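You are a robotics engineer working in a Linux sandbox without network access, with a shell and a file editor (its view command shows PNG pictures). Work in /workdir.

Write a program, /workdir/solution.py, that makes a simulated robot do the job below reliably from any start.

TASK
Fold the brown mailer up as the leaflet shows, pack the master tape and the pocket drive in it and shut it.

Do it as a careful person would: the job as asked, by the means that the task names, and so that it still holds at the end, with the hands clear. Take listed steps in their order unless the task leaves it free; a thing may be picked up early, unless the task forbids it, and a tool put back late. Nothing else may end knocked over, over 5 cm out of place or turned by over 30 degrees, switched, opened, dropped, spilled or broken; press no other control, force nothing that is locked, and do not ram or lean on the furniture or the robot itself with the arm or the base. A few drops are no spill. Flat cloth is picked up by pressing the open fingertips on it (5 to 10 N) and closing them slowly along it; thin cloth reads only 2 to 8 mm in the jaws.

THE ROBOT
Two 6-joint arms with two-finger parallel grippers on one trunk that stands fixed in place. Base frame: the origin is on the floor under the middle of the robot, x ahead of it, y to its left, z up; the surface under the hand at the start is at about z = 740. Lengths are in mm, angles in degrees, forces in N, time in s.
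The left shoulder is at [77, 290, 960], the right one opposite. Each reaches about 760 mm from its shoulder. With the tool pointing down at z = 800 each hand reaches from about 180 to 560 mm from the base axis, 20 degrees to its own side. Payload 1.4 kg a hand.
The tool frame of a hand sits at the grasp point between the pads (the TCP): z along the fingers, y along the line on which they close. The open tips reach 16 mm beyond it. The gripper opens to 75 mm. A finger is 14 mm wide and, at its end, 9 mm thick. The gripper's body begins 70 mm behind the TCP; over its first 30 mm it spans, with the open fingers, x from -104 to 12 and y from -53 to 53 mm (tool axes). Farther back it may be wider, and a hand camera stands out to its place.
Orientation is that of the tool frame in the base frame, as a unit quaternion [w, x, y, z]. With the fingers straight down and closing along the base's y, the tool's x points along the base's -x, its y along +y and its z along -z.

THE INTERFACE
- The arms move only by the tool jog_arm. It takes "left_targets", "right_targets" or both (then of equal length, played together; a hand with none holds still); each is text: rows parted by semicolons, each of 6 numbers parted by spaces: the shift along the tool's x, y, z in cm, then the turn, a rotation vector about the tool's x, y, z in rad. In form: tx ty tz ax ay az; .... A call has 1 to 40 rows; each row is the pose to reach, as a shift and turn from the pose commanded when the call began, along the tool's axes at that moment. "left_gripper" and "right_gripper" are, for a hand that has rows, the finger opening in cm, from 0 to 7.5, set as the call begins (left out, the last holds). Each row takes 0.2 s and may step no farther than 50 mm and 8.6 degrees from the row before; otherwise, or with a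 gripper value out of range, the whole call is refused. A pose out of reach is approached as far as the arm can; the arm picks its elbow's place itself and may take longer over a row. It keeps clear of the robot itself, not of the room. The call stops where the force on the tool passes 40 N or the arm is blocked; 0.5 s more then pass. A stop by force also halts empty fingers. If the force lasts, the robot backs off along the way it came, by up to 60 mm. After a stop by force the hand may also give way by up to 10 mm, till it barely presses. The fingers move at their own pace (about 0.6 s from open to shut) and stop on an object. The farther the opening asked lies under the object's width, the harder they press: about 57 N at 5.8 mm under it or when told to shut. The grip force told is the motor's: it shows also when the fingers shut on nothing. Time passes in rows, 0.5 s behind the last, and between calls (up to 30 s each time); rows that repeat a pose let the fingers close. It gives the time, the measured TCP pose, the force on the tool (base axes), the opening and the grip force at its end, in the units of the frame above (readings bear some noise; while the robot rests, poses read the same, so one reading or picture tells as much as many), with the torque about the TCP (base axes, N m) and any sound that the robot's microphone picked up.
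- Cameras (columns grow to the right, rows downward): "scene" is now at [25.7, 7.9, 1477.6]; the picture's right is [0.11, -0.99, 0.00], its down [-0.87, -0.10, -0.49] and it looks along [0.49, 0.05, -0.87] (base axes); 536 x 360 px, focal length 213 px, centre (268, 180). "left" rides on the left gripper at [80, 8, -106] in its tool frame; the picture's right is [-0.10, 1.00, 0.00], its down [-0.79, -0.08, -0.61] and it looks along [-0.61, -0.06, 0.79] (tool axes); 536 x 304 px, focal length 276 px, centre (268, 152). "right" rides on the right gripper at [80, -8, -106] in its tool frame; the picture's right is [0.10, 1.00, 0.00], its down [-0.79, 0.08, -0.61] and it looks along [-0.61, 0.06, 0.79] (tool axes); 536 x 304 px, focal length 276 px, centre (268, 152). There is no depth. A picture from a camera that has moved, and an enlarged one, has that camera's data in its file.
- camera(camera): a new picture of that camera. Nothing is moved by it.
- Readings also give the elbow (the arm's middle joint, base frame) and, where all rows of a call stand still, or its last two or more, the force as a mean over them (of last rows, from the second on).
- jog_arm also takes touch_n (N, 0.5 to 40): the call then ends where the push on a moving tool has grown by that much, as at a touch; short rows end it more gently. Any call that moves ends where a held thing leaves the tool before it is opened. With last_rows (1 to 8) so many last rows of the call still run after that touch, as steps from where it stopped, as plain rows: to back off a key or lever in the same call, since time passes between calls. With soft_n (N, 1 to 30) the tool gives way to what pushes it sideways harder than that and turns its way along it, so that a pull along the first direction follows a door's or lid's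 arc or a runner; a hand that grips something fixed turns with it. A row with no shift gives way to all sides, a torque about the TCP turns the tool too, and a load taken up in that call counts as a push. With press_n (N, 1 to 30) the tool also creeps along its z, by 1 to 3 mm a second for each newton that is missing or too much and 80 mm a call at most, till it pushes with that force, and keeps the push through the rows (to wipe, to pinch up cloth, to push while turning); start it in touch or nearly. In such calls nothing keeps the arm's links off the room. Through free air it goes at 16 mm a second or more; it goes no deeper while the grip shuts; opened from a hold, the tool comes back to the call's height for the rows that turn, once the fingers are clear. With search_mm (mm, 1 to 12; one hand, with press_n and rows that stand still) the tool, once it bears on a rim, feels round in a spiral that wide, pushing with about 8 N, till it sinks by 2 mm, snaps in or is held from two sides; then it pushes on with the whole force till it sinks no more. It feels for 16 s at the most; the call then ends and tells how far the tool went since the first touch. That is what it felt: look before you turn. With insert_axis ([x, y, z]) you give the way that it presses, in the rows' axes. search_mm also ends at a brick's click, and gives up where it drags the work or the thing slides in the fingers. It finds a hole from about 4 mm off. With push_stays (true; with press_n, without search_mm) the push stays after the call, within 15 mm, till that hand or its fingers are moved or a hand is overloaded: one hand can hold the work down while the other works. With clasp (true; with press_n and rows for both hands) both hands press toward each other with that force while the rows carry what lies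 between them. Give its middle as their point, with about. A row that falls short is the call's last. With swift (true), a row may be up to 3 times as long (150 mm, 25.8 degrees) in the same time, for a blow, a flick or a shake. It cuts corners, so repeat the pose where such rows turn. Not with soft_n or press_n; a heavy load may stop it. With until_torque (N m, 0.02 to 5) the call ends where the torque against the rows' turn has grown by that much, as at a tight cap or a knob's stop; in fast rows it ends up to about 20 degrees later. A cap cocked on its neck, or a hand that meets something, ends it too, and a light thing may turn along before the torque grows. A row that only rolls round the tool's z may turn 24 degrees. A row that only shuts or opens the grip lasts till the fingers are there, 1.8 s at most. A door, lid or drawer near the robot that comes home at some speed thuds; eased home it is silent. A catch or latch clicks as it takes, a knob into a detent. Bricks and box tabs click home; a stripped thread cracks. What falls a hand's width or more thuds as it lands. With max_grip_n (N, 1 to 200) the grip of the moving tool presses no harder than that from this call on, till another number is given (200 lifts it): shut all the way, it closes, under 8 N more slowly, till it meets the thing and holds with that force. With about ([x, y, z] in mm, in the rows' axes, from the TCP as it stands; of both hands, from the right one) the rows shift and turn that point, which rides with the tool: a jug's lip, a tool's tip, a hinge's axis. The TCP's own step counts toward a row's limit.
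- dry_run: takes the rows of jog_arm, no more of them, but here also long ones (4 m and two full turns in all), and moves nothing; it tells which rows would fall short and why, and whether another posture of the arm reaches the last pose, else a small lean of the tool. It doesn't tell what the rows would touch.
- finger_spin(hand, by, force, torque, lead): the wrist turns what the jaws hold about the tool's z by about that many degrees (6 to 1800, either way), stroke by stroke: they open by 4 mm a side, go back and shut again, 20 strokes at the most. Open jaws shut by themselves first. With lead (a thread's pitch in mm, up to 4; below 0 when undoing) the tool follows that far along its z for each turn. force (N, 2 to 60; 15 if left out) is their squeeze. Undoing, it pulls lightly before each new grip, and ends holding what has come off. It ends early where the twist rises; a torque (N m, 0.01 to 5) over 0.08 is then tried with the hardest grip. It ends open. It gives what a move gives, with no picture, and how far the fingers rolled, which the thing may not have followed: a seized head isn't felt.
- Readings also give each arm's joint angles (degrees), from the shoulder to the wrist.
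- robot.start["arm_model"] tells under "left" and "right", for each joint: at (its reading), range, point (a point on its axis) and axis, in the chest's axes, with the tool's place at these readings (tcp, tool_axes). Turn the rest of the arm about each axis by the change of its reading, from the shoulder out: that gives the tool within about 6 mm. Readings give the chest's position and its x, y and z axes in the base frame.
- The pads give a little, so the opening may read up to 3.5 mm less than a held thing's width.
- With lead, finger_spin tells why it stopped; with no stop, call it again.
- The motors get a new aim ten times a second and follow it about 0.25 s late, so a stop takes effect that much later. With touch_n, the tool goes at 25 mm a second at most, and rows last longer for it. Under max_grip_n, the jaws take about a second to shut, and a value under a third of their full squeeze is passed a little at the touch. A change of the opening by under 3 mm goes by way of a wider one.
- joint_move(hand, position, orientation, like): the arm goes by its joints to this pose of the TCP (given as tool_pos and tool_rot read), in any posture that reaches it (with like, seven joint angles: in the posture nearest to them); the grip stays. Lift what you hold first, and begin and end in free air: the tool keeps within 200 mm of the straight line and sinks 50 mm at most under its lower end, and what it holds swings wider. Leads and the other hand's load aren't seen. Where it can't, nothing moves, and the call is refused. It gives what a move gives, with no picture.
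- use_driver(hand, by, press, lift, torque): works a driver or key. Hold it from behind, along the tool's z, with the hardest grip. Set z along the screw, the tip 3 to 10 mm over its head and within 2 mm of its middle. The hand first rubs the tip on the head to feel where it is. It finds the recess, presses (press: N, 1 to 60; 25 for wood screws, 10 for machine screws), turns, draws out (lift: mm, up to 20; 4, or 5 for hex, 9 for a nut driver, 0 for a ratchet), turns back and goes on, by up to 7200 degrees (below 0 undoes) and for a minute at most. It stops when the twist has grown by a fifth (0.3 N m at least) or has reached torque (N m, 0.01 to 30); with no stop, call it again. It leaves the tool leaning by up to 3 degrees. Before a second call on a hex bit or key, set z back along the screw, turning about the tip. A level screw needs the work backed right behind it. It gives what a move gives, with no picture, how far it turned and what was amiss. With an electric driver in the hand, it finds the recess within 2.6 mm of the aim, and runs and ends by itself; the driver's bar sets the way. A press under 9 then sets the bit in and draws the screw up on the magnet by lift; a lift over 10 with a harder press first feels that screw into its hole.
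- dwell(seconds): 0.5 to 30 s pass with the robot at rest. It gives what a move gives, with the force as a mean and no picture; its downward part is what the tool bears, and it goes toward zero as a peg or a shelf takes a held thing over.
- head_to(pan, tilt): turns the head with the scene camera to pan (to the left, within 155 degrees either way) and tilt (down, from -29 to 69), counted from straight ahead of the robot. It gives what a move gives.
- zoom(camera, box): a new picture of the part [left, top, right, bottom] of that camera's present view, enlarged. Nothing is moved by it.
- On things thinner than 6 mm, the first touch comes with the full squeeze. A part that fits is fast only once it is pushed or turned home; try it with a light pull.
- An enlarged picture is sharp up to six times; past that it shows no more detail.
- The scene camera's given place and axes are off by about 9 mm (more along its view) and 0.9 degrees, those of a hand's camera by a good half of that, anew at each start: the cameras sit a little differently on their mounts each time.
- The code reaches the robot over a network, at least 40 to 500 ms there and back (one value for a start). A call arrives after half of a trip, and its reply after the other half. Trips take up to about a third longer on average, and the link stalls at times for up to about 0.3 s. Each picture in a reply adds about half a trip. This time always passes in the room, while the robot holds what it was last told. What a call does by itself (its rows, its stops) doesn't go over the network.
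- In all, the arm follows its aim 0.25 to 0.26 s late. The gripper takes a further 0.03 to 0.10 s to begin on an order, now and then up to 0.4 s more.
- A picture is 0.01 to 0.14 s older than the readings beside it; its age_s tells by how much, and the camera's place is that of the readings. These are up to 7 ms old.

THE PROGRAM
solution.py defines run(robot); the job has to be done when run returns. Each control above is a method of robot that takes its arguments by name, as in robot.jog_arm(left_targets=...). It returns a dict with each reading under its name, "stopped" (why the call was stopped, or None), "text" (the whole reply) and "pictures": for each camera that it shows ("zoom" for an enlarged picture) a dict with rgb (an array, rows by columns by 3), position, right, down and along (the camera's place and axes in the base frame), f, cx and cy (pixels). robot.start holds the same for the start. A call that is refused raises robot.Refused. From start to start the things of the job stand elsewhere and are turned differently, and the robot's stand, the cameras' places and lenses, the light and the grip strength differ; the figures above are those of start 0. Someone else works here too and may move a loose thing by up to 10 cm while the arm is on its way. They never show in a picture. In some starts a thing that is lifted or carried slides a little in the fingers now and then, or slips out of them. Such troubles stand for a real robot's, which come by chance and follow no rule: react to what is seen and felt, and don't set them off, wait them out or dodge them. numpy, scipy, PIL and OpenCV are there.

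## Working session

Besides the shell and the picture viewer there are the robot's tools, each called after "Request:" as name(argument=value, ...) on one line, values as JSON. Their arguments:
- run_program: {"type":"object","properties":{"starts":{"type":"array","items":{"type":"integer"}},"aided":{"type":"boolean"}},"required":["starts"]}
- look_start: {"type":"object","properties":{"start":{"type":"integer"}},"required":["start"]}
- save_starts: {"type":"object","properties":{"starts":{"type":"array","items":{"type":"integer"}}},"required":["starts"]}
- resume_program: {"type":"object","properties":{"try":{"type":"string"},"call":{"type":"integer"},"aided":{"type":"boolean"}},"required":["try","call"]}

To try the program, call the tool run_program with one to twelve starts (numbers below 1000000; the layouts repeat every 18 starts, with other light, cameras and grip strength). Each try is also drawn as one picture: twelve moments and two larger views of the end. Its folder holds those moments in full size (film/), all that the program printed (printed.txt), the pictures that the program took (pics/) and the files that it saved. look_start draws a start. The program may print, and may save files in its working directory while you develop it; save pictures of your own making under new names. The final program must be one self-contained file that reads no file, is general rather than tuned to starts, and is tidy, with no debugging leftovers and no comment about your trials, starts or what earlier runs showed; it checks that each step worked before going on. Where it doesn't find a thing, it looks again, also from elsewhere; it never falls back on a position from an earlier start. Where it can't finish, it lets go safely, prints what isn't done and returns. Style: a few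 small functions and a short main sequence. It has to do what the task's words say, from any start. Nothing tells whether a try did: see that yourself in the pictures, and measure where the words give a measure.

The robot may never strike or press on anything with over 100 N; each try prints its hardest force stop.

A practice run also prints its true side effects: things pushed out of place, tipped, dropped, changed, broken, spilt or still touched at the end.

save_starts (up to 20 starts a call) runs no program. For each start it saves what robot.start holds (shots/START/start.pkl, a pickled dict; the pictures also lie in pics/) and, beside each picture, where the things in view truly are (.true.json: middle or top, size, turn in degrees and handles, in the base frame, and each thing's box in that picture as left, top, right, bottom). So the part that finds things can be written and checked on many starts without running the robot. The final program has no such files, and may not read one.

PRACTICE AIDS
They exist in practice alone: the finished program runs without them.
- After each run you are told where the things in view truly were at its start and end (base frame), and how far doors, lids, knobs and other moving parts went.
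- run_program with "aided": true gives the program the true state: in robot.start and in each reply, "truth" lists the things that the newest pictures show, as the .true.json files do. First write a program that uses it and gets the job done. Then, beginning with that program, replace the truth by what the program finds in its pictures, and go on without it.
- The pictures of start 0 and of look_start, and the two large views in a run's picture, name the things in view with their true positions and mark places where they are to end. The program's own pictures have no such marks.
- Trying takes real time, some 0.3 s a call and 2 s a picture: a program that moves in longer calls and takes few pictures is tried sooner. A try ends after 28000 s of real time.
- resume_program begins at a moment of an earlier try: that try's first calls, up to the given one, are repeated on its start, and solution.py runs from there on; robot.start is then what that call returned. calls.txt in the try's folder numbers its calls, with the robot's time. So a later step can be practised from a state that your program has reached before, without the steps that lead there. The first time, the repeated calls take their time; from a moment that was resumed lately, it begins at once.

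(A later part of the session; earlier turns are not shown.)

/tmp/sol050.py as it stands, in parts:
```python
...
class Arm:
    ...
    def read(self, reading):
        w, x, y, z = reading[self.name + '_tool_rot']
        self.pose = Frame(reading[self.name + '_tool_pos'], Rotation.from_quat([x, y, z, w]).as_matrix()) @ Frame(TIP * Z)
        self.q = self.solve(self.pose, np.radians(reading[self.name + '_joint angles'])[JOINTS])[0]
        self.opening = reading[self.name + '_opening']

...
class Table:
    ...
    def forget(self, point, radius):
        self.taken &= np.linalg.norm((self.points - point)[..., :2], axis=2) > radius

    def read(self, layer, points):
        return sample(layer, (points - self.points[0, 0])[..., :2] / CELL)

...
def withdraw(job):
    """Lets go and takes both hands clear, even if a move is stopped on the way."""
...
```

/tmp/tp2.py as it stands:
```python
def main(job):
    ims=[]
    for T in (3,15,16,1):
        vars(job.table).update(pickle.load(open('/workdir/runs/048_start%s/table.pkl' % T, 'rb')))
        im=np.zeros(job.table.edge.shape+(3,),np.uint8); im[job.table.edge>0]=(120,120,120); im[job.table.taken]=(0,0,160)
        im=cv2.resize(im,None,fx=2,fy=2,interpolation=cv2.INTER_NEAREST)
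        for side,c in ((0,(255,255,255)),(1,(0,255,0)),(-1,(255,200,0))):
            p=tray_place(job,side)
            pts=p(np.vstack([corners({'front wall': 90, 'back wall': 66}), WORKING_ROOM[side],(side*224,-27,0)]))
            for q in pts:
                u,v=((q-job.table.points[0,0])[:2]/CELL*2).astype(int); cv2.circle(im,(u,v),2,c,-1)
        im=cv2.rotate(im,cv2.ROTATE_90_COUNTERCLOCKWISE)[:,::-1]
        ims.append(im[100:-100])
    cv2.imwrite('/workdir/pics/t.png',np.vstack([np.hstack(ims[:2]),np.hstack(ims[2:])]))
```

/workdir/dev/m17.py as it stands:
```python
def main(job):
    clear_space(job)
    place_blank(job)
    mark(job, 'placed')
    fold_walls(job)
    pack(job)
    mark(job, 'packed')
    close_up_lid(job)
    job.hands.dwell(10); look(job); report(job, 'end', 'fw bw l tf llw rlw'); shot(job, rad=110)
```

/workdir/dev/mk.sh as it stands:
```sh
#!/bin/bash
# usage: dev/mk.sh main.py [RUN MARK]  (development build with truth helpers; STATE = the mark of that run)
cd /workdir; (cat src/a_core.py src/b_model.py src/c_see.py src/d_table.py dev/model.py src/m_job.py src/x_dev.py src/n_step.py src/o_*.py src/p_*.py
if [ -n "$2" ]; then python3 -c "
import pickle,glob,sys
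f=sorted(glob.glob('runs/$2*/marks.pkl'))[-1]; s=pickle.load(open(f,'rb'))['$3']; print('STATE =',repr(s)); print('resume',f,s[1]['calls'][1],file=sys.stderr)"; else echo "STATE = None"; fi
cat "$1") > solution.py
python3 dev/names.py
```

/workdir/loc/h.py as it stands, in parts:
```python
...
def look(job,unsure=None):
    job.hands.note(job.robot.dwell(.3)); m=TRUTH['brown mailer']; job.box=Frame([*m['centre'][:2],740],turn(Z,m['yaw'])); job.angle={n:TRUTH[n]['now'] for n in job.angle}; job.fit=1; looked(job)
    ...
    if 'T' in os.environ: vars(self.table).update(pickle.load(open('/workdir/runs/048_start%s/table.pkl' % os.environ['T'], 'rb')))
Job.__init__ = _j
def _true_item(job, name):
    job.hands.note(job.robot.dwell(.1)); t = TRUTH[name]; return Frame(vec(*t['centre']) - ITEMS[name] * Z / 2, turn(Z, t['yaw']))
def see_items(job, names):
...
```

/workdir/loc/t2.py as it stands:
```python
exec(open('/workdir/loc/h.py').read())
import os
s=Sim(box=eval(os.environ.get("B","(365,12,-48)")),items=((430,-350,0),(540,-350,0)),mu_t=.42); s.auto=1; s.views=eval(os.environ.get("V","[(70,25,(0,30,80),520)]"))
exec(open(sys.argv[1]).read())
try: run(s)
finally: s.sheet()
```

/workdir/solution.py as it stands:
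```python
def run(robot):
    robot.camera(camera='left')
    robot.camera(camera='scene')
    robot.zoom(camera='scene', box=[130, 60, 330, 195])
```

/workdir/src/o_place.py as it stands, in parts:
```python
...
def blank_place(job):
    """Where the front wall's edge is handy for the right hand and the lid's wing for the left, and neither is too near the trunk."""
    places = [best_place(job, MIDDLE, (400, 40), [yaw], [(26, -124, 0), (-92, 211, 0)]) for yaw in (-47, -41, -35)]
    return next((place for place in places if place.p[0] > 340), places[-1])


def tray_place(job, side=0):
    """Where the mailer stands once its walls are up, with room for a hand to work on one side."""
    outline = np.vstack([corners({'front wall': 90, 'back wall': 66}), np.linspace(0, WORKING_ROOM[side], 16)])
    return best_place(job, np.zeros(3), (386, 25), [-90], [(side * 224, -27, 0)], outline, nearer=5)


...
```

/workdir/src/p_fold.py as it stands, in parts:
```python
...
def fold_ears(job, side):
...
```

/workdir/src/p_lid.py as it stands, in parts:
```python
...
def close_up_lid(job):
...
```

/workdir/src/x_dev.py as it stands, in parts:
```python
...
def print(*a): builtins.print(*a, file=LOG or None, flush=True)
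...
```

```bash
cd /workdir && python3 - <<'E'
s=open('/tmp/tp2.py').read()
s=s.replace("        im=np.zeros","        for l in [l for l in open('/workdir/runs/048_start%s/log.txt' % T) if l.startswith('saw')][:2]:\n            job.table.forget(vec(*map(float,re.search(r'\\[([^]]*)\\]',l)[1].split())),85)\n        print(T,[tray_place(job,s).p[:2] for s in (0,1,-1)], blank_place(job).p, blank_place(job).yaw)\n        im=np.zeros")
open('/tmp/tp2.py','w').write(s)
E
M=tray python3 loc/t2.py /tmp/tp2.py 2>&1 | head
```

```text
3 [array([386.,  25.]), array([386.,  70.]), array([381., -20.])] [367.1  14.3 740. ] -47.0
15 [array([381.,  25.]), array([441.,  80.]), array([381.,  25.])] [402.1  49.3 740. ] -47.0
16 [array([386.,  25.]), array([386.,  25.]), array([386.,  25.])] [344.2 -11.9 740. ] -35.0
1 [array([386.,  25.]), array([386.,  25.]), array([386.,  25.])] [329.2   3.1 740. ] -35.0
DONE
```

View /workdir/pics/t.png

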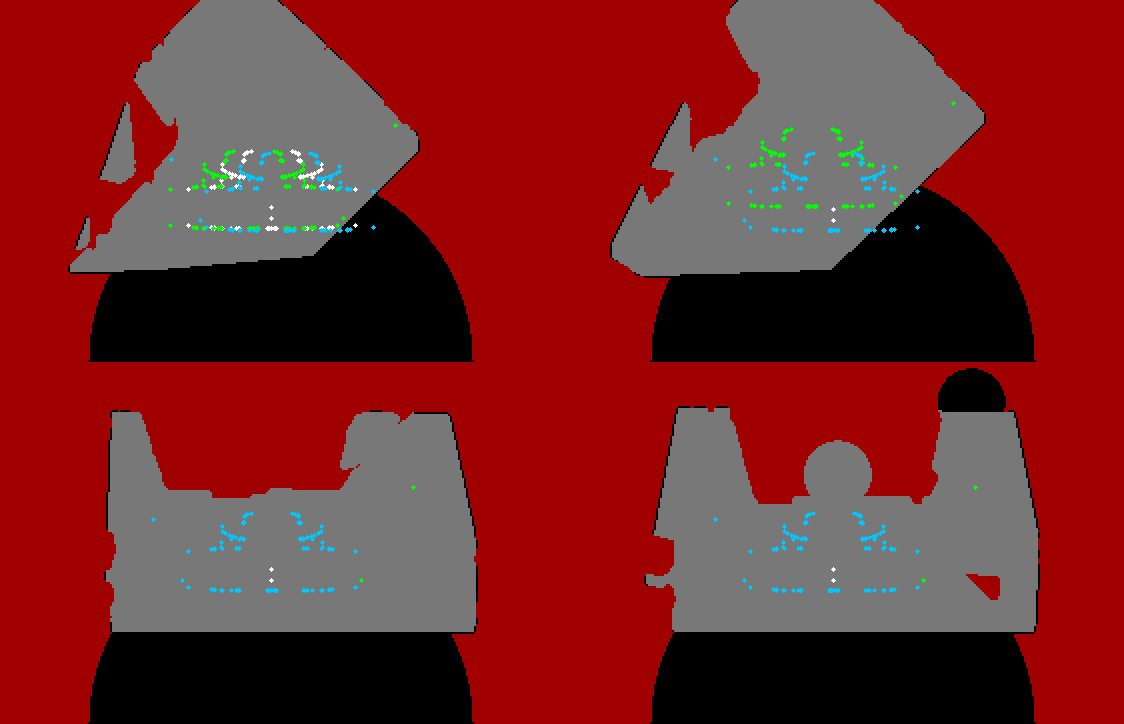

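```bash
cd /workdir && python3 - <<'E'
s=open('loc/h.py').read()
s=s.replace("""'rb')))
Job.__init__ = _j
""","""'rb')))
    for l in [l for l in open('/workdir/runs/048_start%s/log.txt' % os.environ['T']) if l.startswith('saw')][:2] if 'T' in os.environ else []: self.table.forget(vec(*map(float, re.search(r'\\[([^]]*)\\]', l)[1].split())), 85)
Job.__init__ = _j
""",1)
open('loc/h.py','w').write(s)
E
cat > /tmp/l.sh <<'E'
l() { python3 loc/t2.py $1 2>&1 | grep -v '^look\|^saw' | sed -E 's/ +/ /g; s/ (R|L) \[[^]]*\] F \[[^]]*\] op -?[0-9.]+//g; s/ [LR]\.f\|[a-z]+//g; s/ NEAR$//' | cut -c1-220; }
E
cat > loc/a24.py <<'E'
def main(job):
    job.angle.update({n: TRUTH[n]['now'] for n in job.angle if n in TRUTH}); look(job)
    if os.environ['P']=='ears':
        for side in NAME: fold_ears(job, side); withdraw(job); look(job)
    else: close_up_lid(job)
E
. /tmp/l.sh; (T=15 P=ears M=back l loc/a24.py > /tmp/o1; T=3 P=ears M=back l loc/a24.py > /tmp/o2 ) & (T=15 P=lid M=packed l loc/a24.py > /tmp/o3;  T=3 P=lid M=packed l loc/a24.py > /tmp/o4); wait; cat /tmp/o1 /tmp/o2; grep -E 'carried|LIMIT|GUARD|HITS|NEAR|FAIL|GAVE|DONE|shut' /tmp/o3 /tmp/o4
```

```text
carried #87 t=154 box [440 73 744] -90/3
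grip #100 t=171 box [442 72 742] -92/0 fw=90
ear #103 t=179 box [445 76 742] -90/0 rbe=126 fw=91 bw=68
rest #104 t=180 box [445 76 742] -90/0 rbe=73 fw=90 bw=70
ear #107 t=191 box [447 79 742] -91/0 rfe=141 fw=90 bw=71
rest #108 t=192 box [447 80 742] -90/0 rfe=84 fw=90 bw=71
carried #120 t=210 box [387 22 743] -90/2
grip #131 t=224 box [384 24 742] -89/0 fw=90
ear #134 t=232 box [389 19 742] -92/0 lbe=128 fw=91 bw=70
rest #135 t=234 box [388 20 742] -91/0 lbe=74 fw=91 bw=70
ear #138 t=244 box [389 18 742] -90/0 lfe=148 fw=90 bw=72
rest #139 t=246 box [389 17 742] -90/0 lfe=89 fw=90 bw=72
DONE
carried #87 t=154 box [387 61 743] -91/2
grip #100 t=171 box [389 60 742] -92/0 fw=90
ear #103 t=179 box [392 65 742] -90/0 rbe=127 fw=91 bw=68
rest #104 t=180 box [391 65 742] -90/0 rbe=74 fw=91 bw=70
ear #107 t=191 box [392 68 742] -91/0 rfe=146 fw=90 bw=71
rest #108 t=192 box [392 68 742] -91/0 rfe=87 fw=90 bw=71
carried #120 t=210 box [386 -22 744] -90/3
grip #131 t=224 box [385 -21 742] -89/0 fw=90
ear #134 t=232 box [388 -26 742] -92/0 lbe=127 fw=91 bw=70
rest #135 t=234 box [388 -26 742] -91/0 lbe=74 fw=91 bw=69
ear #138 t=244 box [389 -27 742] -90/0 lfe=148 fw=90 bw=71
rest #139 t=245 box [389 -27 742] -90/0 lfe=89 fw=90 bw=71
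DONE
/tmp/o3:tuck 19 #84 t=135 box [381 19 742] -90/0 bw=84 l=8 tf=26 LIMIT {'trail left': 14.6}
/tmp/o3:tuck 68 #85 t=137 box [381 19 742] -90/0 bw=86 l=6 tf=71 LIMIT {'trail left': 13.9}
/tmp/o3:carried #102 t=163 box [435 74 742] -91/1
/tmp/o3:held #113 t=179 box [438 74 742] -90/0 bw=84 l=-0 tf=72 llw=1 rlw=-0 NEAR L.body|tf:13
/tmp/o3:wing 21 #116 t=185 box [438 74 744] -91/3 bw=91 l=4 tf=72 llw=1 rlw=26 NEAR L.body|tf:3
/tmp/o3:wing 78 #117 t=187 box [438 74 744] -91/3 bw=91 l=1 tf=71 llw=1 rlw=76 NEAR L.body|tf:-0
/tmp/o3:wing 135 #118 t=189 box [440 78 742] -90/0 bw=84 l=-4 tf=71 llw=1 rlw=127 NEAR L.body|tf:10
/tmp/o3:carried #134 t=213 box [386 24 742] -90/0
/tmp/o3:wing 23 #148 t=235 box [386 25 743] -89/2 bw=91 l=3 tf=70 llw=30 rlw=93 NEAR R.body|rlw:9 R.body|tf:9
/tmp/o3:wing 79 #149 t=237 box [386 25 743] -90/2 bw=89 l=0 tf=70 llw=79 rlw=93 NEAR R.body|rlw:7 R.body|tf:5
/tmp/o3:wing 135 #150 t=239 box [389 22 742] -91/0 bw=84 l=-4 tf=70 llw=129 rlw=93 NEAR R.body|rlw:11
/tmp/o3:pinch #152 t=241 box [390 21 742] -91/0 bw=86 l=3 tf=70 llw=157 rlw=93 NEAR R.body|rlw:14
/tmp/o3:shut #178 t=283 box [388 12 742] -93/0 fw=88 bw=91 l=92 tf=88 llw=95 rlw=93
/tmp/o3:DONE
/tmp/o4:tuck 19 #84 t=135 box [381 19 742] -90/0 bw=84 l=8 tf=26 LIMIT {'trail left': 14.6}
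/tmp/o4:tuck 68 #85 t=137 box [381 19 742] -90/0 bw=86 l=6 tf=71 LIMIT {'trail left': 13.9}
/tmp/o4:carried #102 t=163 box [383 61 742] -91/0
/tmp/o4:held #113 t=179 box [387 61 742] -91/0 bw=84 l=-0 tf=72 llw=1 rlw=-0 NEAR L.body|tf:13
/tmp/o4:wing 21 #116 t=186 box [387 61 744] -91/3 bw=91 l=4 tf=71 llw=1 rlw=26 NEAR L.body|tf:3
/tmp/o4:wing 78 #117 t=187 box [387 62 744] -91/3 bw=90 l=1 tf=71 llw=1 rlw=75 NEAR L.body|tf:-0
/tmp/o4:wing 135 #118 t=189 box [389 65 742] -90/0 bw=84 l=-4 tf=71 llw=1 rlw=128 NEAR L.body|tf:10
/tmp/o4:carried #134 t=213 box [382 -22 742] -90/1
/tmp/o4:held #145 t=229 box [385 -22 742] -91/0 bw=84 l=-0 tf=70 llw=2 rlw=93 NEAR L.body|tf:14
/tmp/o4:wing 23 #148 t=236 box [384 -22 743] -90/2 bw=91 l=4 tf=70 llw=30 rlw=93 NEAR R.body|rlw:9 R.body|tf:7
/tmp/o4:wing 79 #149 t=237 box [384 -22 743] -90/1 bw=90 l=0 tf=70 llw=78 rlw=93 NEAR R.body|rlw:6 R.body|tf:3
/tmp/o4:wing 135 #150 t=239 box [386 -25 742] -92/0 bw=84 l=-3 tf=70 llw=130 rlw=93 NEAR R.body|rlw:10
/tmp/o4:carried #166 t=263 box [384 15 742] -91/0
/tmp/o4:shut #190 t=300 box [386 7 742] -92/0 fw=89 bw=91 l=92 tf=88 llw=94 rlw=92
/tmp/o4:DONE
```

```bash
cd /workdir && dev/mk.sh dev/m17.py && cp -r src dev/src053
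```

```text
undefined: none
```

Request:
run_program(starts=[21,33,32,22,24,35,19,34,26,18,28,120], aided=true)

```text
start 21: the program ran to its end; ended at 1151 s after 559 calls; force stops 0; side effects: none; picture: runs/053_start21/film.png
truly, at the start (base frame, mm): brown mailer middle [311.0, 96.0, 742.0], turned 54.0 degrees; master tape middle [423.0, -137.0, 748.0], turned -99.0 degrees; brown mailer inside top [308.0, 98.0, 743.0], turned 54.0 degrees; pocket drive middle [607.0, 62.0, 748.0], turned -12.0 degrees; brown mailer right back ear middle [306.0, 226.0, 742.0], turned to -0.0 degrees (shut 90.0, open 0.0); brown mailer right outer wall middle [378.0, 187.0, 742.0], turned to -0.0 degrees (shut 90.0, open 0.0); brown mailer right wall top middle [398.0, 215.0, 742.0], turned to -0.0 degrees (shut 90.0, open 0.0); brown mailer right inner wall middle [418.0, 241.0, 742.0], turned to -0.0 degrees (shut 90.0, open 0.0); brown mailer right lid wing middle [236.0, 268.0, 742.0], turned to -0.0 degrees (shut 90.0, open 0.0); brown mailer back wall middle [245.0, 144.0, 742.0], turned to -0.1 degrees (shut 90.0, open 0.0); brown mailer right front ear middle [436.0, 131.0, 742.0], turned to 0.0 degrees (shut 90.0, open 0.0); brown mailer lid middle [180.0, 192.0, 742.0], turned to -0.0 degrees (shut 90.0, open 0.0); brown mailer front wall middle [377.0, 47.0, 742.0], turned to -0.0 degrees (shut 90.0, open 0.0); mailer leaflet middle [460.0, 471.0, 873.0], turned -42.0 degrees; brown mailer left back ear middle [185.0, 60.0, 742.0], turned to -0.0 degrees (shut 90.0, open 0.0); brown mailer left outer wall middle [243.0, 4.0, 742.0], turned to -0.0 degrees (shut 90.0, open 0.0)
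truly, at the end (base frame, mm): brown mailer middle [394.0, -2.0, 741.0], turned -112.0 degrees; brown mailer inside top [397.0, -3.0, 743.0], turned -112.0 degrees; brown mailer right wall top middle [363.0, -76.0, 803.0], turned to 79.6 degrees (shut 90.0, open 0.0); mailer leaflet middle [460.0, 471.0, 873.0], turned -42.0 degrees; brown mailer right outer wall middle [362.0, -79.0, 772.0], turned to 89.6 degrees (shut 90.0, open 0.0); brown mailer left wall top middle [424.0, 72.0, 803.0], turned to 79.5 degrees (shut 90.0, open 0.0); brown mailer right back ear middle [390.0, -87.0, 770.0], turned to 89.5 degrees (shut 90.0, open 0.0); brown mailer right inner wall middle [365.0, -73.0, 774.0], turned to 99.6 degrees (shut 90.0, open 0.0); brown mailer right lid wing middle [369.0, -67.0, 778.0], turned to 96.8 degrees (shut 90.0, open 0.0); brown mailer right front ear middle [336.0, -65.0, 771.0], turned to 89.5 degrees (shut 90.0, open 0.0); brown mailer left outer wall middle [425.0, 75.0, 772.0], turned to 89.6 degrees (shut 90.0, open 0.0); brown mailer left inner wall middle [422.0, 69.0, 774.0], turned to 99.7 degrees (shut 90.0, open 0.0); brown mailer left lid wing middle [420.0, 60.0, 778.0], turned to 100.9 degrees (shut 90.0, open 0.0); brown mailer left back ear middle [450.0, 62.0, 770.0], turned to 89.5 degrees (shut 90.0, open 0.0); brown mailer front wall middle [345.0, 18.0, 772.0], turned to 89.3 degrees (shut 90.0, open 0.0); brown mailer tuck flap middle [348.0, 16.0, 771.0], turned to 88.0 degrees (shut 90.0, open 0.0)
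truly, parts that move: brown mailer right back ear turns from 90 (shut) to 0 (open) degrees: -0 at the start, -1.1 to 142.9 on the way, 89.5 at the end; brown mailer right outer wall turns from 90 (shut) to 0 (open) degrees: -0 at the start, -0.1 to 90.4 on the way, 89.6 at the end; brown mailer right wall top turns from 90 (shut) to 0 (open) degrees: -0 at the start, -0.3 to 95.8 on the way, 79.6 at the end; brown mailer right inner wall turns from 90 (shut) to 0 (open) degrees: -0 at the start, -0 to 112.6 on the way, 99.6 at the end; brown mailer right lid wing turns from 90 (shut) to 0 (open) degrees: -0 at the start, -1 to 166.6 on the way, 96.8 at the end; brown mailer back wall turns from 90 (shut) to 0 (open) degrees: -0.1 at the start, -0.1 to 91.3 on the way, 91.1 at the end; brown mailer right front ear turns from 90 (shut) to 0 (open) degrees: 0 at the start, -16.6 to 166.3 on the way, 89.5 at the end; brown mailer lid turns from 90 (shut) to 0 (open) degrees: -0 at the start, -3.7 to 91.6 on the way, 91.6 at the end

start 33: the program ran to its end; ended at 927 s after 428 calls; force stops 0; side effects: none; picture: runs/053_start33/film.png
truly, at the start (base frame, mm): brown mailer middle [367.0, 123.0, 742.0], turned -22.0 degrees; master tape middle [579.0, -128.0, 748.0], turned 136.0 degrees; brown mailer inside top [369.0, 127.0, 743.0], turned -22.0 degrees; pocket drive middle [557.0, 59.0, 751.0], turned -160.0 degrees; brown mailer left back ear middle [302.0, 236.0, 741.0], turned to 0.0 degrees (shut 90.0, open 0.0); brown mailer back wall middle [398.0, 199.0, 741.0], turned to 0.0 degrees (shut 90.0, open 0.0); brown mailer left outer wall middle [262.0, 165.0, 742.0], turned to -0.0 degrees (shut 90.0, open 0.0); brown mailer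 left wall top middle [230.0, 178.0, 741.0], turned to -0.0 degrees (shut 90.0, open 0.0); brown mailer left lid wing middle [340.0, 309.0, 741.0], turned to 0.0 degrees (shut 90.0, open 0.0); brown mailer lid middle [428.0, 274.0, 741.0], turned to -0.0 degrees (shut 90.0, open 0.0); brown mailer left inner wall middle [199.0, 190.0, 741.0], turned to -0.0 degrees (shut 90.0, open 0.0); brown mailer left front ear middle [242.0, 86.0, 742.0], turned to -0.0 degrees (shut 90.0, open 0.0); brown mailer front wall middle [337.0, 47.0, 742.0], turned to -0.0 degrees (shut 90.0, open 0.0); brown mailer right back ear middle [492.0, 160.0, 741.0], turned to 0.0 degrees (shut 90.0, open 0.0); brown mailer right outer wall middle [473.0, 81.0, 742.0], turned to 0.0 degrees (shut 90.0, open 0.0); brown mailer right lid wing middle [515.0, 239.0, 741.0], turned to 0.0 degrees (shut 90.0, open 0.0)
truly, at the end (base frame, mm): brown mailer middle [450.0, 59.0, 741.0], turned -86.0 degrees; master tape middle [541.0, -205.0, 748.0], turned 134.0 degrees; brown mailer inside top [454.0, 59.0, 743.0], turned -86.0 degrees; pocket drive middle [640.0, -136.0, 748.0], turned -168.0 degrees; brown mailer left inner wall middle [438.0, 240.0, 742.0], turned to -0.0 degrees (shut 90.0, open 0.0); brown mailer left front ear middle [412.0, 134.0, 773.0], turned to 97.2 degrees (shut 90.0, open 0.0); brown mailer left wall top middle [440.0, 207.0, 742.0], turned to -0.0 degrees (shut 90.0, open 0.0); brown mailer left lid wing middle [510.0, 157.0, 851.0], turned to 8.5 degrees (shut 90.0, open 0.0); brown mailer left outer wall middle [443.0, 173.0, 742.0], turned to 0.3 degrees (shut 90.0, open 0.0); brown mailer left back ear middle [480.0, 143.0, 775.0], turned to 85.2 degrees (shut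 90.0, open 0.0); brown mailer front wall middle [395.0, 56.0, 771.0], turned to 83.5 degrees (shut 90.0, open 0.0); brown mailer right inner wall middle [458.0, -65.0, 793.0], turned to 74.3 degrees (shut 90.0, open 0.0); brown mailer right wall top middle [459.0, -82.0, 767.0], turned to 34.3 degrees (shut 90.0, open 0.0); brown mailer tuck flap middle [526.0, 64.0, 927.0], turned to -0.1 degrees (shut 90.0, open 0.0); brown mailer lid middle [519.0, 64.0, 851.0], turned to 7.2 degrees (shut 90.0, open 0.0); brown mailer right front ear middle [423.0, -25.0, 773.0], turned to 83.7 degrees (shut 90.0, open 0.0)
truly, parts that move: brown mailer left back ear turns from 90 (shut) to 0 (open) degrees: 0 at the start, -1 to 149.6 on the way, 85.2 at the end; brown mailer back wall turns from 90 (shut) to 0 (open) degrees: 0 at the start, -0.4 to 92.7 on the way, 77.5 at the end; brown mailer left outer wall turns from 90 (shut) to 0 (open) degrees: -0 at the start, -0 to 3.1 on the way, 0.3 at the end; brown mailer left wall top turns from 90 (shut) to 0 (open) degrees: -0 at the start, -0 to -0 on the way, -0 at the end; brown mailer left lid wing turns from 90 (shut) to 0 (open) degrees: 0 at the start, -0.8 to 53.7 on the way, 8.5 at the end; brown mailer lid turns from 90 (shut) to 0 (open) degrees: -0 at the start, -1.9 to 18.6 on the way, 7.2 at the end; brown mailer left inner wall turns from 90 (shut) to 0 (open) degrees: -0 at the start, -0 to -0 on the way, -0 at the end; brown mailer left front ear turns from 90 (shut) to 0 (open) degrees: -0 at the start, -17.3 to 169.8 on the way, 97.2 at the end

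start 32: the program ran to its end; ended at 900 s after 399 calls; force stops 0; side effects: none; picture: runs/053_start32/film.png
truly, at the start (base frame, mm): brown mailer middle [364.0, 100.0, 742.0], turned 28.0 degrees; master tape middle [298.0, -122.0, 748.0], turned 127.0 degrees; brown mailer inside top [362.0, 104.0, 743.0], turned 28.0 degrees; pocket drive middle [498.0, -187.0, 748.0], turned 101.0 degrees; brown mailer back wall middle [326.0, 173.0, 742.0], turned to -0.1 degrees (shut 90.0, open 0.0); brown mailer left outer wall middle [262.0, 48.0, 742.0], turned to -0.0 degrees (shut 90.0, open 0.0); brown mailer left back ear middle [235.0, 124.0, 742.0], turned to -0.0 degrees (shut 90.0, open 0.0); brown mailer left wall top middle [232.0, 32.0, 742.0], turned to -0.0 degrees (shut 90.0, open 0.0); brown mailer front wall middle [401.0, 28.0, 742.0], turned to -0.0 degrees (shut 90.0, open 0.0); brown mailer left front ear middle [310.0, -18.0, 742.0], turned to -0.0 degrees (shut 90.0, open 0.0); brown mailer left inner wall middle [203.0, 17.0, 742.0], turned to -0.0 degrees (shut 90.0, open 0.0); brown mailer lid middle [288.0, 244.0, 742.0], turned to -0.0 degrees (shut 90.0, open 0.0); brown mailer left lid wing middle [205.0, 201.0, 742.0], turned to -0.0 degrees (shut 90.0, open 0.0); brown mailer right back ear middle [417.0, 219.0, 742.0], turned to -0.0 degrees (shut 90.0, open 0.0); brown mailer right outer wall middle [465.0, 153.0, 742.0], turned to -0.0 degrees (shut 90.0, open 0.0); brown mailer right front ear middle [492.0, 76.0, 742.0], turned to -0.0 degrees (shut 90.0, open 0.0)
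truly, at the end (base frame, mm): brown mailer middle [387.0, 20.0, 741.0], turned -91.0 degrees; brown mailer inside top [391.0, 20.0, 743.0], turned -91.0 degrees; brown mailer left wall top middle [389.0, 100.0, 803.0], turned to 74.7 degrees (shut 90.0, open 0.0); brown mailer left front ear middle [360.0, 101.0, 771.0], turned to 89.7 degrees (shut 90.0, open 0.0); brown mailer left outer wall middle [389.0, 104.0, 772.0], turned to 89.8 degrees (shut 90.0, open 0.0); brown mailer left inner wall middle [389.0, 97.0, 775.0], turned to 104.4 degrees (shut 90.0, open 0.0); brown mailer left lid wing middle [390.0, 89.0, 778.0], turned to 99.2 degrees (shut 90.0, open 0.0); brown mailer right wall top middle [386.0, -60.0, 803.0], turned to 78.7 degrees (shut 90.0, open 0.0); brown mailer left back ear middle [418.0, 100.0, 770.0], turned to 89.5 degrees (shut 90.0, open 0.0); brown mailer right outer wall middle [386.0, -63.0, 772.0], turned to 89.7 degrees (shut 90.0, open 0.0); brown mailer right inner wall middle [386.0, -56.0, 774.0], turned to 100.5 degrees (shut 90.0, open 0.0); brown mailer right lid wing middle [387.0, -48.0, 778.0], turned to 98.7 degrees (shut 90.0, open 0.0); brown mailer right back ear middle [414.0, -60.0, 770.0], turned to 89.5 degrees (shut 90.0, open 0.0); brown mailer lid middle [388.0, 20.0, 800.0], turned to 91.6 degrees (shut 90.0, open 0.0); brown mailer front wall middle [336.0, 21.0, 772.0], turned to 89.4 degrees (shut 90.0, open 0.0); brown mailer tuck flap middle [339.0, 21.0, 771.0], turned to 88.0 degrees (shut 90.0, open 0.0)
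truly, parts that move: brown mailer back wall turns from 90 (shut) to 0 (open) degrees: -0.1 at the start, -0.1 to 91.3 on the way, 91.1 at the end; brown mailer left outer wall turns from 90 (shut) to 0 (open) degrees: -0 at the start, -0 to 90.6 on the way, 89.8 at the end; brown mailer left back ear turns from 90 (shut) to 0 (open) degrees: -0 at the start, -0.5 to 145.6 on the way, 89.5 at the end; brown mailer left wall top turns from 90 (shut) to 0 (open) degrees: -0 at the start, -0.1 to 83.5 on the way, 74.7 at the end; brown mailer front wall turns from 90 (shut) to 0 (open) degrees: -0 at the start, -0 to 145.2 on the way, 89.4 at the end; brown mailer left front ear turns from 90 (shut) to 0 (open) degrees: -0 at the start, -19.4 to 169.4 on the way, 89.7 at the end; brown mailer left inner wall turns from 90 (shut) to 0 (open) degrees: -0 at the start, -0.1 to 111.1 on the way, 104.4 at the end; brown mailer lid turns from 90 (shut) to 0 (open) degrees: -0 at the start, -4.3 to 91.6 on the way, 91.6 at the end

start 22: the program ran to its end; ended at 915 s after 360 calls; force stops 0; side effects: none; picture: runs/053_start22/film.png
truly, at the start (base frame, mm): brown mailer middle [279.0, 92.0, 741.0], turned -73.0 degrees; master tape middle [237.0, -158.0, 748.0], turned -5.0 degrees; brown mailer inside top [283.0, 93.0, 743.0], turned -73.0 degrees; pocket drive middle [297.0, -307.0, 748.0], turned -138.0 degrees; brown mailer front wall middle [201.0, 68.0, 741.0], turned to 0.0 degrees (shut 90.0, open 0.0); brown mailer right inner wall middle [331.0, -82.0, 741.0], turned to -0.0 degrees (shut 90.0, open 0.0); brown mailer right front ear middle [232.0, -30.0, 741.0], turned to -0.0 degrees (shut 90.0, open 0.0); brown mailer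 right outer wall middle [312.0, -18.0, 741.0], turned to -0.0 degrees (shut 90.0, open 0.0); brown mailer back wall middle [358.0, 115.0, 741.0], turned to -0.0 degrees (shut 90.0, open 0.0); brown mailer right wall top middle [322.0, -50.0, 741.0], turned to -0.0 degrees (shut 90.0, open 0.0); brown mailer left front ear middle [173.0, 167.0, 741.0], turned to -0.0 degrees (shut 90.0, open 0.0); brown mailer right back ear middle [386.0, 16.0, 741.0], turned to 0.0 degrees (shut 90.0, open 0.0); brown mailer left outer wall middle [247.0, 201.0, 741.0], turned to -0.0 degrees (shut 90.0, open 0.0); brown mailer left back ear middle [327.0, 213.0, 741.0], turned to 0.0 degrees (shut 90.0, open 0.0); brown mailer left wall top middle [237.0, 233.0, 741.0], turned to -0.0 degrees (shut 90.0, open 0.0); brown mailer lid middle [435.0, 138.0, 741.0], turned to -0.0 degrees (shut 90.0, open 0.0)
truly, at the end (base frame, mm): brown mailer middle [386.0, 17.0, 741.0], turned -98.0 degrees; brown mailer inside top [390.0, 16.0, 743.0], turned -98.0 degrees; brown mailer left wall top middle [397.0, 96.0, 803.0], turned to 78.9 degrees (shut 90.0, open 0.0); brown mailer left front ear middle [365.0, 100.0, 773.0], turned to 89.7 degrees (shut 90.0, open 0.0); brown mailer left outer wall middle [398.0, 99.0, 772.0], turned to 89.6 degrees (shut 90.0, open 0.0); brown mailer right wall top middle [374.0, -63.0, 803.0], turned to 79.1 degrees (shut 90.0, open 0.0); brown mailer left inner wall middle [397.0, 92.0, 774.0], turned to 100.3 degrees (shut 90.0, open 0.0); green plug middle [373.0, 441.0, 746.0], turned -90.0 degrees; brown mailer left lid wing middle [397.0, 84.0, 778.0], turned to 98.7 degrees (shut 90.0, open 0.0); brown mailer left back ear middle [425.0, 92.0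, 770.0], turned to 89.5 degrees (shut 90.0, open 0.0); brown mailer right outer wall middle [374.0, -66.0, 772.0], turned to 89.6 degrees (shut 90.0, open 0.0); green synth lead middle [278.0, 462.0, 743.0]; brown mailer right front ear middle [342.0, -58.0, 773.0], turned to 89.7 degrees (shut 90.0, open 0.0); brown mailer right inner wall middle [375.0, -59.0, 774.0], turned to 100.1 degrees (shut 90.0, open 0.0); brown mailer right back ear middle [402.0, -67.0, 770.0], turned to 89.5 degrees (shut 90.0, open 0.0); brown mailer right lid wing middle [377.0, -51.0, 778.0], turned to 99.0 degrees (shut 90.0, open 0.0)
truly, parts that move: brown mailer front wall turns from 90 (shut) to 0 (open) degrees: 0 at the start, 0 to 143.9 on the way, 83.1 at the end; brown mailer right inner wall turns from 90 (shut) to 0 (open) degrees: -0 at the start, -0.2 to 112.3 on the way, 100.1 at the end; brown mailer right front ear turns from 90 (shut) to 0 (open) degrees: -0 at the start, -16.1 to 161.6 on the way, 89.7 at the end; brown mailer right outer wall turns from 90 (shut) to 0 (open) degrees: -0 at the start, -0.1 to 90.4 on the way, 89.6 at the end; brown mailer back wall turns from 90 (shut) to 0 (open) degrees: -0 at the start, -0 to 91.3 on the way, 91.3 at the end; brown mailer right wall top turns from 90 (shut) to 0 (open) degrees: -0 at the start, -0.3 to 94.5 on the way, 79.1 at the end; brown mailer left front ear turns from 90 (shut) to 0 (open) degrees: -0 at the start, -16.1 to 169.6 on the way, 89.7 at the end; brown mailer right back ear turns from 90 (shut) to 0 (open) degrees: 0 at the start, 0 to 130.6 on the way, 89.5 at the end

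start 24: the program ran to its end; ended at 805 s after 374 calls; force stops 0; side effects: none; picture: runs/053_start24/film.png
truly, at the start (base frame, mm): brown mailer middle [357.0, 153.0, 741.0], turned -126.0 degrees; master tape middle [305.0, -124.0, 748.0], turned -37.0 degrees; brown mailer inside top [360.0, 150.0, 743.0], turned -126.0 degrees; pocket drive middle [491.0, -264.0, 748.0], turned -94.0 degrees; brown mailer right outer wall middle [289.0, 61.0, 741.0], turned to -0.0 degrees (shut 90.0, open 0.0); brown mailer front wall middle [291.0, 201.0, 741.0], turned to 0.0 degrees (shut 90.0, open 0.0); brown mailer right front ear middle [231.0, 118.0, 741.0], turned to -0.0 degrees (shut 90.0, open 0.0); brown mailer right wall top middle [269.0, 34.0, 741.0], turned to -0.0 degrees (shut 90.0, open 0.0); brown mailer right back ear middle [361.0, 22.0, 741.0], turned to 0.0 degrees (shut 90.0, open 0.0); brown mailer back wall middle [423.0, 104.0, 741.0], turned to -0.0 degrees (shut 90.0, open 0.0); brown mailer right inner wall middle [250.0, 7.0, 741.0], turned to -0.0 degrees (shut 90.0, open 0.0); brown mailer right lid wing middle [432.0, -20.0, 741.0], turned to 0.0 degrees (shut 90.0, open 0.0); brown mailer left front ear middle [353.0, 283.0, 741.0], turned to -0.0 degrees (shut 90.0, open 0.0); brown mailer left outer wall middle [425.0, 245.0, 741.0], turned to -0.0 degrees (shut 90.0, open 0.0); brown mailer left back ear middle [483.0, 187.0, 741.0], turned to 0.0 degrees (shut 90.0, open 0.0); brown mailer lid middle [488.0, 56.0, 741.0], turned to -0.0 degrees (shut 90.0, open 0.0)
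truly, at the end (base frame, mm): brown mailer middle [385.0, 14.0, 741.0], turned -97.0 degrees; brown mailer inside top [389.0, 14.0, 743.0], turned -97.0 degrees; brown mailer left wall top middle [395.0, 94.0, 803.0], turned to 80.1 degrees (shut 90.0, open 0.0); brown mailer left front ear middle [366.0, 97.0, 771.0], turned to 89.5 degrees (shut 90.0, open 0.0); brown mailer right wall top middle [376.0, -65.0, 803.0], turned to 80.3 degrees (shut 90.0, open 0.0); brown mailer left outer wall middle [395.0, 97.0, 772.0], turned to 89.6 degrees (shut 90.0, open 0.0); brown mailer left inner wall middle [395.0, 90.0, 774.0], turned to 99.1 degrees (shut 90.0, open 0.0); brown mailer left lid wing middle [395.0, 82.0, 778.0], turned to 98.7 degrees (shut 90.0, open 0.0); brown mailer right outer wall middle [375.0, -69.0, 772.0], turned to 89.6 degrees (shut 90.0, open 0.0); brown mailer right inner wall middle [376.0, -62.0, 774.0], turned to 98.9 degrees (shut 90.0, open 0.0); brown mailer left back ear middle [423.0, 90.0, 770.0], turned to 89.5 degrees (shut 90.0, open 0.0); brown mailer right lid wing middle [378.0, -54.0, 778.0], turned to 99.1 degrees (shut 90.0, open 0.0); brown mailer right back ear middle [404.0, -69.0, 770.0], turned to 89.5 degrees (shut 90.0, open 0.0); green plug middle [373.0, 491.0, 746.0], turned -90.0 degrees; brown mailer lid middle [386.0, 14.0, 800.0], turned to 91.5 degrees (shut 90.0, open 0.0); brown mailer front wall middle [334.0, 21.0, 772.0], turned to 89.3 degrees (shut 90.0, open 0.0)
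truly, parts that move: brown mailer right outer wall turns from 90 (shut) to 0 (open) degrees: -0 at the start, -0 to 90.4 on the way, 89.6 at the end; brown mailer front wall turns from 90 (shut) to 0 (open) degrees: 0 at the start, 0 to 145 on the way, 89.3 at the end; brown mailer right front ear turns from 90 (shut) to 0 (open) degrees: -0 at the start, -18.8 to 170.1 on the way, 89.5 at the end; brown mailer right wall top turns from 90 (shut) to 0 (open) degrees: -0 at the start, -0.1 to 97.4 on the way, 80.3 at the end; brown mailer right back ear turns from 90 (shut) to 0 (open) degrees: 0 at the start, -0.9 to 144 on the way, 89.5 at the end; brown mailer back wall turns from 90 (shut) to 0 (open) degrees: -0 at the start, -0 to 91.8 on the way, 91.2 at the end; brown mailer right inner wall turns from 90 (shut) to 0 (open) degrees: -0 at the start, -0 to 111.3 on the way, 98.9 at the end; brown mailer right lid wing turns from 90 (shut) to 0 (open) degrees: 0 at the start, -0.4 to 168.8 on the way, 99.1 at the end

start 35: the program ran to its end; ended at 787 s after 364 calls; force stops 0; side effects: none; picture: runs/053_start35/film.png
truly, at the start (base frame, mm): brown mailer middle [397.0, 154.0, 741.0], turned -116.0 degrees; master tape middle [545.0, -265.0, 748.0], turned -12.0 degrees; brown mailer inside top [400.0, 152.0, 743.0], turned -116.0 degrees; pocket drive middle [508.0, -141.0, 748.0], turned -53.0 degrees; brown mailer right front ear middle [279.0, 98.0, 741.0], turned to -0.0 degrees (shut 90.0, open 0.0); brown mailer right outer wall middle [346.0, 52.0, 741.0], turned to -0.0 degrees (shut 90.0, open 0.0); brown mailer front wall middle [324.0, 190.0, 741.0], turned to 0.0 degrees (shut 90.0, open 0.0); brown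 mailer right wall top middle [331.0, 22.0, 741.0], turned to -0.0 degrees (shut 90.0, open 0.0); brown mailer right inner wall middle [317.0, -8.0, 741.0], turned to -0.0 degrees (shut 90.0, open 0.0); brown mailer right back ear middle [424.0, 27.0, 741.0], turned to 0.0 degrees (shut 90.0, open 0.0); brown mailer back wall middle [470.0, 118.0, 741.0], turned to -0.0 degrees (shut 90.0, open 0.0); brown mailer left front ear middle [370.0, 282.0, 741.0], turned to -0.0 degrees (shut 90.0, open 0.0); brown mailer left outer wall middle [447.0, 256.0, 741.0], turned to -0.0 degrees (shut 90.0, open 0.0); brown mailer right lid wing middle [501.0, -2.0, 741.0], turned to 0.0 degrees (shut 90.0, open 0.0); brown mailer left back ear middle [514.0, 210.0, 741.0], turned to 0.0 degrees (shut 90.0, open 0.0); brown mailer left wall top middle [462.0, 287.0, 741.0], turned to -0.0 degrees (shut 90.0, open 0.0)
truly, at the end (base frame, mm): brown mailer middle [396.0, 14.0, 741.0], turned -95.0 degrees; brown mailer inside top [400.0, 14.0, 743.0], turned -95.0 degrees; brown mailer left wall top middle [404.0, 94.0, 803.0], turned to 80.9 degrees (shut 90.0, open 0.0); brown mailer right wall top middle [388.0, -66.0, 803.0], turned to 80.4 degrees (shut 90.0, open 0.0); brown mailer left front ear middle [374.0, 96.0, 771.0], turned to 89.5 degrees (shut 90.0, open 0.0); brown mailer left outer wall middle [404.0, 97.0, 772.0], turned to 89.6 degrees (shut 90.0, open 0.0); brown mailer left inner wall middle [403.0, 90.0, 774.0], turned to 98.4 degrees (shut 90.0, open 0.0); brown mailer right front ear middle [359.0, -63.0, 771.0], turned to 89.5 degrees (shut 90.0, open 0.0); brown mailer right outer wall middle [388.0, -69.0, 772.0], turned to 89.6 degrees (shut 90.0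, open 0.0); brown mailer left lid wing middle [404.0, 81.0, 778.0], turned to 100.8 degrees (shut 90.0, open 0.0); brown mailer right inner wall middle [389.0, -62.0, 774.0], turned to 98.8 degrees (shut 90.0, open 0.0); brown mailer right lid wing middle [391.0, -55.0, 778.0], turned to 98.5 degrees (shut 90.0, open 0.0); brown mailer left back ear middle [432.0, 91.0, 770.0], turned to 89.5 degrees (shut 90.0, open 0.0); brown mailer right back ear middle [417.0, -68.0, 770.0], turned to 89.5 degrees (shut 90.0, open 0.0); brown mailer lid middle [396.0, 14.0, 800.0], turned to 91.4 degrees (shut 90.0, open 0.0); brown mailer front wall middle [344.0, 19.0, 772.0], turned to 89.0 degrees (shut 90.0, open 0.0)
truly, parts that move: brown mailer right front ear turns from 90 (shut) to 0 (open) degrees: -0 at the start, -21.7 to 169.4 on the way, 89.5 at the end; brown mailer right outer wall turns from 90 (shut) to 0 (open) degrees: -0 at the start, -0.1 to 90.4 on the way, 89.6 at the end; brown mailer front wall turns from 90 (shut) to 0 (open) degrees: 0 at the start, 0 to 146.1 on the way, 89 at the end; brown mailer right wall top turns from 90 (shut) to 0 (open) degrees: -0 at the start, -0.2 to 98.1 on the way, 80.4 at the end; brown mailer right inner wall turns from 90 (shut) to 0 (open) degrees: -0 at the start, -0 to 112.5 on the way, 98.8 at the end; brown mailer right back ear turns from 90 (shut) to 0 (open) degrees: 0 at the start, -0.4 to 149.9 on the way, 89.5 at the end; brown mailer back wall turns from 90 (shut) to 0 (open) degrees: -0 at the start, -0 to 91.3 on the way, 91.3 at the end; brown mailer left front ear turns from 90 (shut) to 0 (open) degrees: -0 at the start, -21.7 to 169.7 on the way, 89.5 at the end

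start 19: the program ran to its end; ended at 994 s after 411 calls; force stops 0; side effects: none; picture: runs/053_start19/film.png
truly, at the start (base frame, mm): brown mailer middle [296.0, 113.0, 742.0], turned 178.0 degrees; master tape middle [210.0, -247.0, 748.0], turned 146.0 degrees; brown mailer inside top [296.0, 109.0, 743.0], turned 178.0 degrees; pocket drive middle [340.0, -332.0, 748.0], turned -95.0 degrees; green plug middle [323.0, 441.0, 746.0], turned -90.0 degrees; green plug middle [323.0, 483.0, 746.0], turned -90.0 degrees; green synth lead middle [228.0, 462.0, 743.0]; red plug middle [323.0, 530.0, 746.0], turned -90.0 degrees; red synth lead middle [228.0, 551.0, 743.0]; brown mailer tuck flap middle [287.0, -126.0, 742.0], turned to 0.0 degrees (shut 90.0, open 0.0); red plug middle [323.0, 572.0, 746.0], turned -90.0 degrees; brown mailer left lid wing middle [384.0, -53.0, 742.0], turned to -0.0 degrees (shut 90.0, open 0.0); white plug middle [324.0, 619.0, 746.0], turned -90.0 degrees; brown mailer lid middle [290.0, -49.0, 742.0], turned to -0.0 degrees (shut 90.0, open 0.0); brown mailer front wall middle [299.0, 195.0, 742.0], turned to -0.0 degrees (shut 90.0, open 0.0); brown mailer right front ear middle [197.0, 197.0, 742.0], turned to -0.0 degrees (shut 90.0, open 0.0)
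truly, at the end (base frame, mm): brown mailer middle [393.0, 19.0, 741.0], turned -102.0 degrees; brown mailer left wall top middle [410.0, 98.0, 803.0], turned to 78.5 degrees (shut 90.0, open 0.0); brown mailer left front ear middle [378.0, 105.0, 773.0], turned to 89.6 degrees (shut 90.0, open 0.0); green plug middle [323.0, 441.0, 746.0], turned -90.0 degrees; brown mailer right wall top middle [376.0, -59.0, 803.0], turned to 80.3 degrees (shut 90.0, open 0.0); brown mailer left outer wall middle [410.0, 101.0, 772.0], turned to 89.6 degrees (shut 90.0, open 0.0); brown mailer left lid wing middle [408.0, 86.0, 783.0], turned to 99.2 degrees (shut 90.0, open 0.0); brown mailer left inner wall middle [409.0, 94.0, 774.0], turned to 100.7 degrees (shut 90.0, open 0.0); brown mailer right outer wall middle [376.0, -62.0, 772.0], turned to 89.6 degrees (shut 90.0, open 0.0); brown mailer right front ear middle [344.0, -52.0, 773.0], turned to 89.6 degrees (shut 90.0, open 0.0); brown mailer left back ear middle [438.0, 92.0, 771.0], turned to 89.5 degrees (shut 90.0, open 0.0); brown mailer right inner wall middle [377.0, -55.0, 774.0], turned to 98.9 degrees (shut 90.0, open 0.0); brown mailer right lid wing middle [380.0, -47.0, 783.0], turned to 100.2 degrees (shut 90.0, open 0.0); brown mailer right back ear middle [405.0, -65.0, 771.0], turned to 89.4 degrees (shut 90.0, open 0.0); green plug middle [323.0, 483.0, 746.0], turned -90.0 degrees; green synth lead middle [228.0, 462.0, 743.0]
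truly, parts that move: brown mailer tuck flap turns from 90 (shut) to 0 (open) degrees: 0 at the start, -5.4 to 128.4 on the way, 90.2 at the end; brown mailer left lid wing turns from 90 (shut) to 0 (open) degrees: -0 at the start, -25.5 to 168.3 on the way, 99.2 at the end; brown mailer lid turns from 90 (shut) to 0 (open) degrees: -0 at the start, -4.1 to 93.6 on the way, 87.4 at the end; brown mailer front wall turns from 90 (shut) to 0 (open) degrees: -0 at the start, -0 to 144.6 on the way, 82.7 at the end; brown mailer right front ear turns from 90 (shut) to 0 (open) degrees: -0 at the start, -17.8 to 169.1 on the way, 89.6 at the end; brown mailer left front ear turns from 90 (shut) to 0 (open) degrees: -0 at the start, -17.8 to 168.4 on the way, 89.6 at the end; brown mailer left outer wall turns from 90 (shut) to 0 (open) degrees: -0 at the start, -0 to 90.7 on the way, 89.6 at the end; brown mailer left wall top turns from 90 (shut) to 0 (open) degrees: -0 at the start, -0 to 93.4 on the way, 78.5 at the end

start 34: the program ran to its end; ended at 501 s after 221 calls; force stops 1, the hardest at 40 N; side effects: none; picture: runs/053_start34/film.png
truly, at the start (base frame, mm): brown mailer middle [254.0, -24.0, 742.0], turned -53.0 degrees; master tape middle [483.0, -112.0, 748.0], turned -152.0 degrees; brown mailer inside top [257.0, -22.0, 743.0], turned -53.0 degrees; pocket drive middle [316.0, -208.0, 750.0], turned 95.0 degrees; brown mailer left back ear middle [256.0, 106.0, 742.0], turned to 0.0 degrees (shut 90.0, open 0.0); brown mailer back wall middle [319.0, 25.0, 742.0], turned to -0.0 degrees (shut 90.0, open 0.0); brown mailer right inner wall middle [363.0, -168.0, 741.0], turned to 0.0 degrees (shut 90.0, open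 0.0); brown mailer left outer wall middle [185.0, 67.0, 742.0], turned to -0.0 degrees (shut 90.0, open 0.0); brown mailer right wall top middle [343.0, -142.0, 741.0], turned to 0.0 degrees (shut 90.0, open 0.0); brown mailer right front ear middle [252.0, -155.0, 742.0], turned to -0.0 degrees (shut 90.0, open 0.0); brown mailer left lid wing middle [326.0, 149.0, 742.0], turned to 0.0 degrees (shut 90.0, open 0.0); brown mailer lid middle [383.0, 74.0, 742.0], turned to 0.0 degrees (shut 90.0, open 0.0); brown mailer right outer wall middle [323.0, -115.0, 742.0], turned to -0.0 degrees (shut 90.0, open 0.0); brown mailer front wall middle [189.0, -74.0, 742.0], turned to 0.0 degrees (shut 90.0, open 0.0); brown mailer right back ear middle [380.0, -57.0, 742.0], turned to -0.0 degrees (shut 90.0, open 0.0); brown mailer right lid wing middle [440.0, -1.0, 742.0], turned to -0.0 degrees (shut 90.0, open 0.0)
truly, at the end (base frame, mm): brown mailer middle [349.0, -59.0, 784.0], turned -79.0 degrees; master tape middle [478.0, -235.0, 748.0], turned -153.0 degrees; brown mailer inside top [352.0, -59.0, 782.0], turned -79.0 degrees; pocket drive middle [319.0, -346.0, 748.0], turned 95.0 degrees; brown mailer right inner wall middle [385.0, -236.0, 785.0], turned to 0.0 degrees (shut 90.0, open 0.0); brown mailer right wall top middle [378.0, -204.0, 784.0], turned to 0.0 degrees (shut 90.0, open 0.0); brown mailer right front ear middle [371.0, -133.0, 828.0], turned to 97.8 degrees (shut 90.0, open 0.0); brown mailer right outer wall middle [371.0, -171.0, 784.0], turned to 0.4 degrees (shut 90.0, open 0.0); brown mailer left inner wall middle [314.0, 118.0, 785.0], turned to 0.0 degrees (shut 90.0, open 0.0); brown mailer front wall middle [343.0, -60.0, 846.0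], turned to 85.5 degrees (shut 90.0, open 0.0); brown mailer right back ear middle [418.0, -130.0, 769.0], turned to 82.6 degrees (shut 90.0, open 0.0); brown mailer left wall top middle [320.0, 86.0, 784.0], turned to 0.0 degrees (shut 90.0, open 0.0); green plug middle [323.0, 441.0, 746.0], turned -90.0 degrees; brown mailer left outer wall middle [327.0, 53.0, 784.0], turned to 0.3 degrees (shut 90.0, open 0.0); green plug middle [323.0, 483.0, 746.0], turned -90.0 degrees; green synth lead middle [228.0, 462.0, 743.0]
truly, parts that move: brown mailer left back ear turns from 90 (shut) to 0 (open) degrees: 0 at the start, -0.7 to 148.7 on the way, 84.2 at the end; brown mailer back wall turns from 90 (shut) to 0 (open) degrees: -0 at the start, -0.5 to 90.4 on the way, 64.6 at the end; brown mailer right inner wall turns from 90 (shut) to 0 (open) degrees: 0 at the start, -0.1 to 0 on the way, 0 at the end; brown mailer left outer wall turns from 90 (shut) to 0 (open) degrees: -0 at the start, -0 to 1 on the way, 0.3 at the end; brown mailer right wall top turns from 90 (shut) to 0 (open) degrees: 0 at the start, -0.1 to 0.8 on the way, 0 at the end; brown mailer right front ear turns from 90 (shut) to 0 (open) degrees: -0 at the start, -18.2 to 170.9 on the way, 97.8 at the end; brown mailer left lid wing turns from 90 (shut) to 0 (open) degrees: 0 at the start, -0.4 to 33.2 on the way, 20.3 at the end; brown mailer lid turns from 90 (shut) to 0 (open) degrees: 0 at the start, -1.7 to 8.3 on the way, 0.3 at the end

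start 26: the program ran to its end; ended at 1101 s after 515 calls; force stops 0; side effects: none; picture: runs/053_start26/film.png
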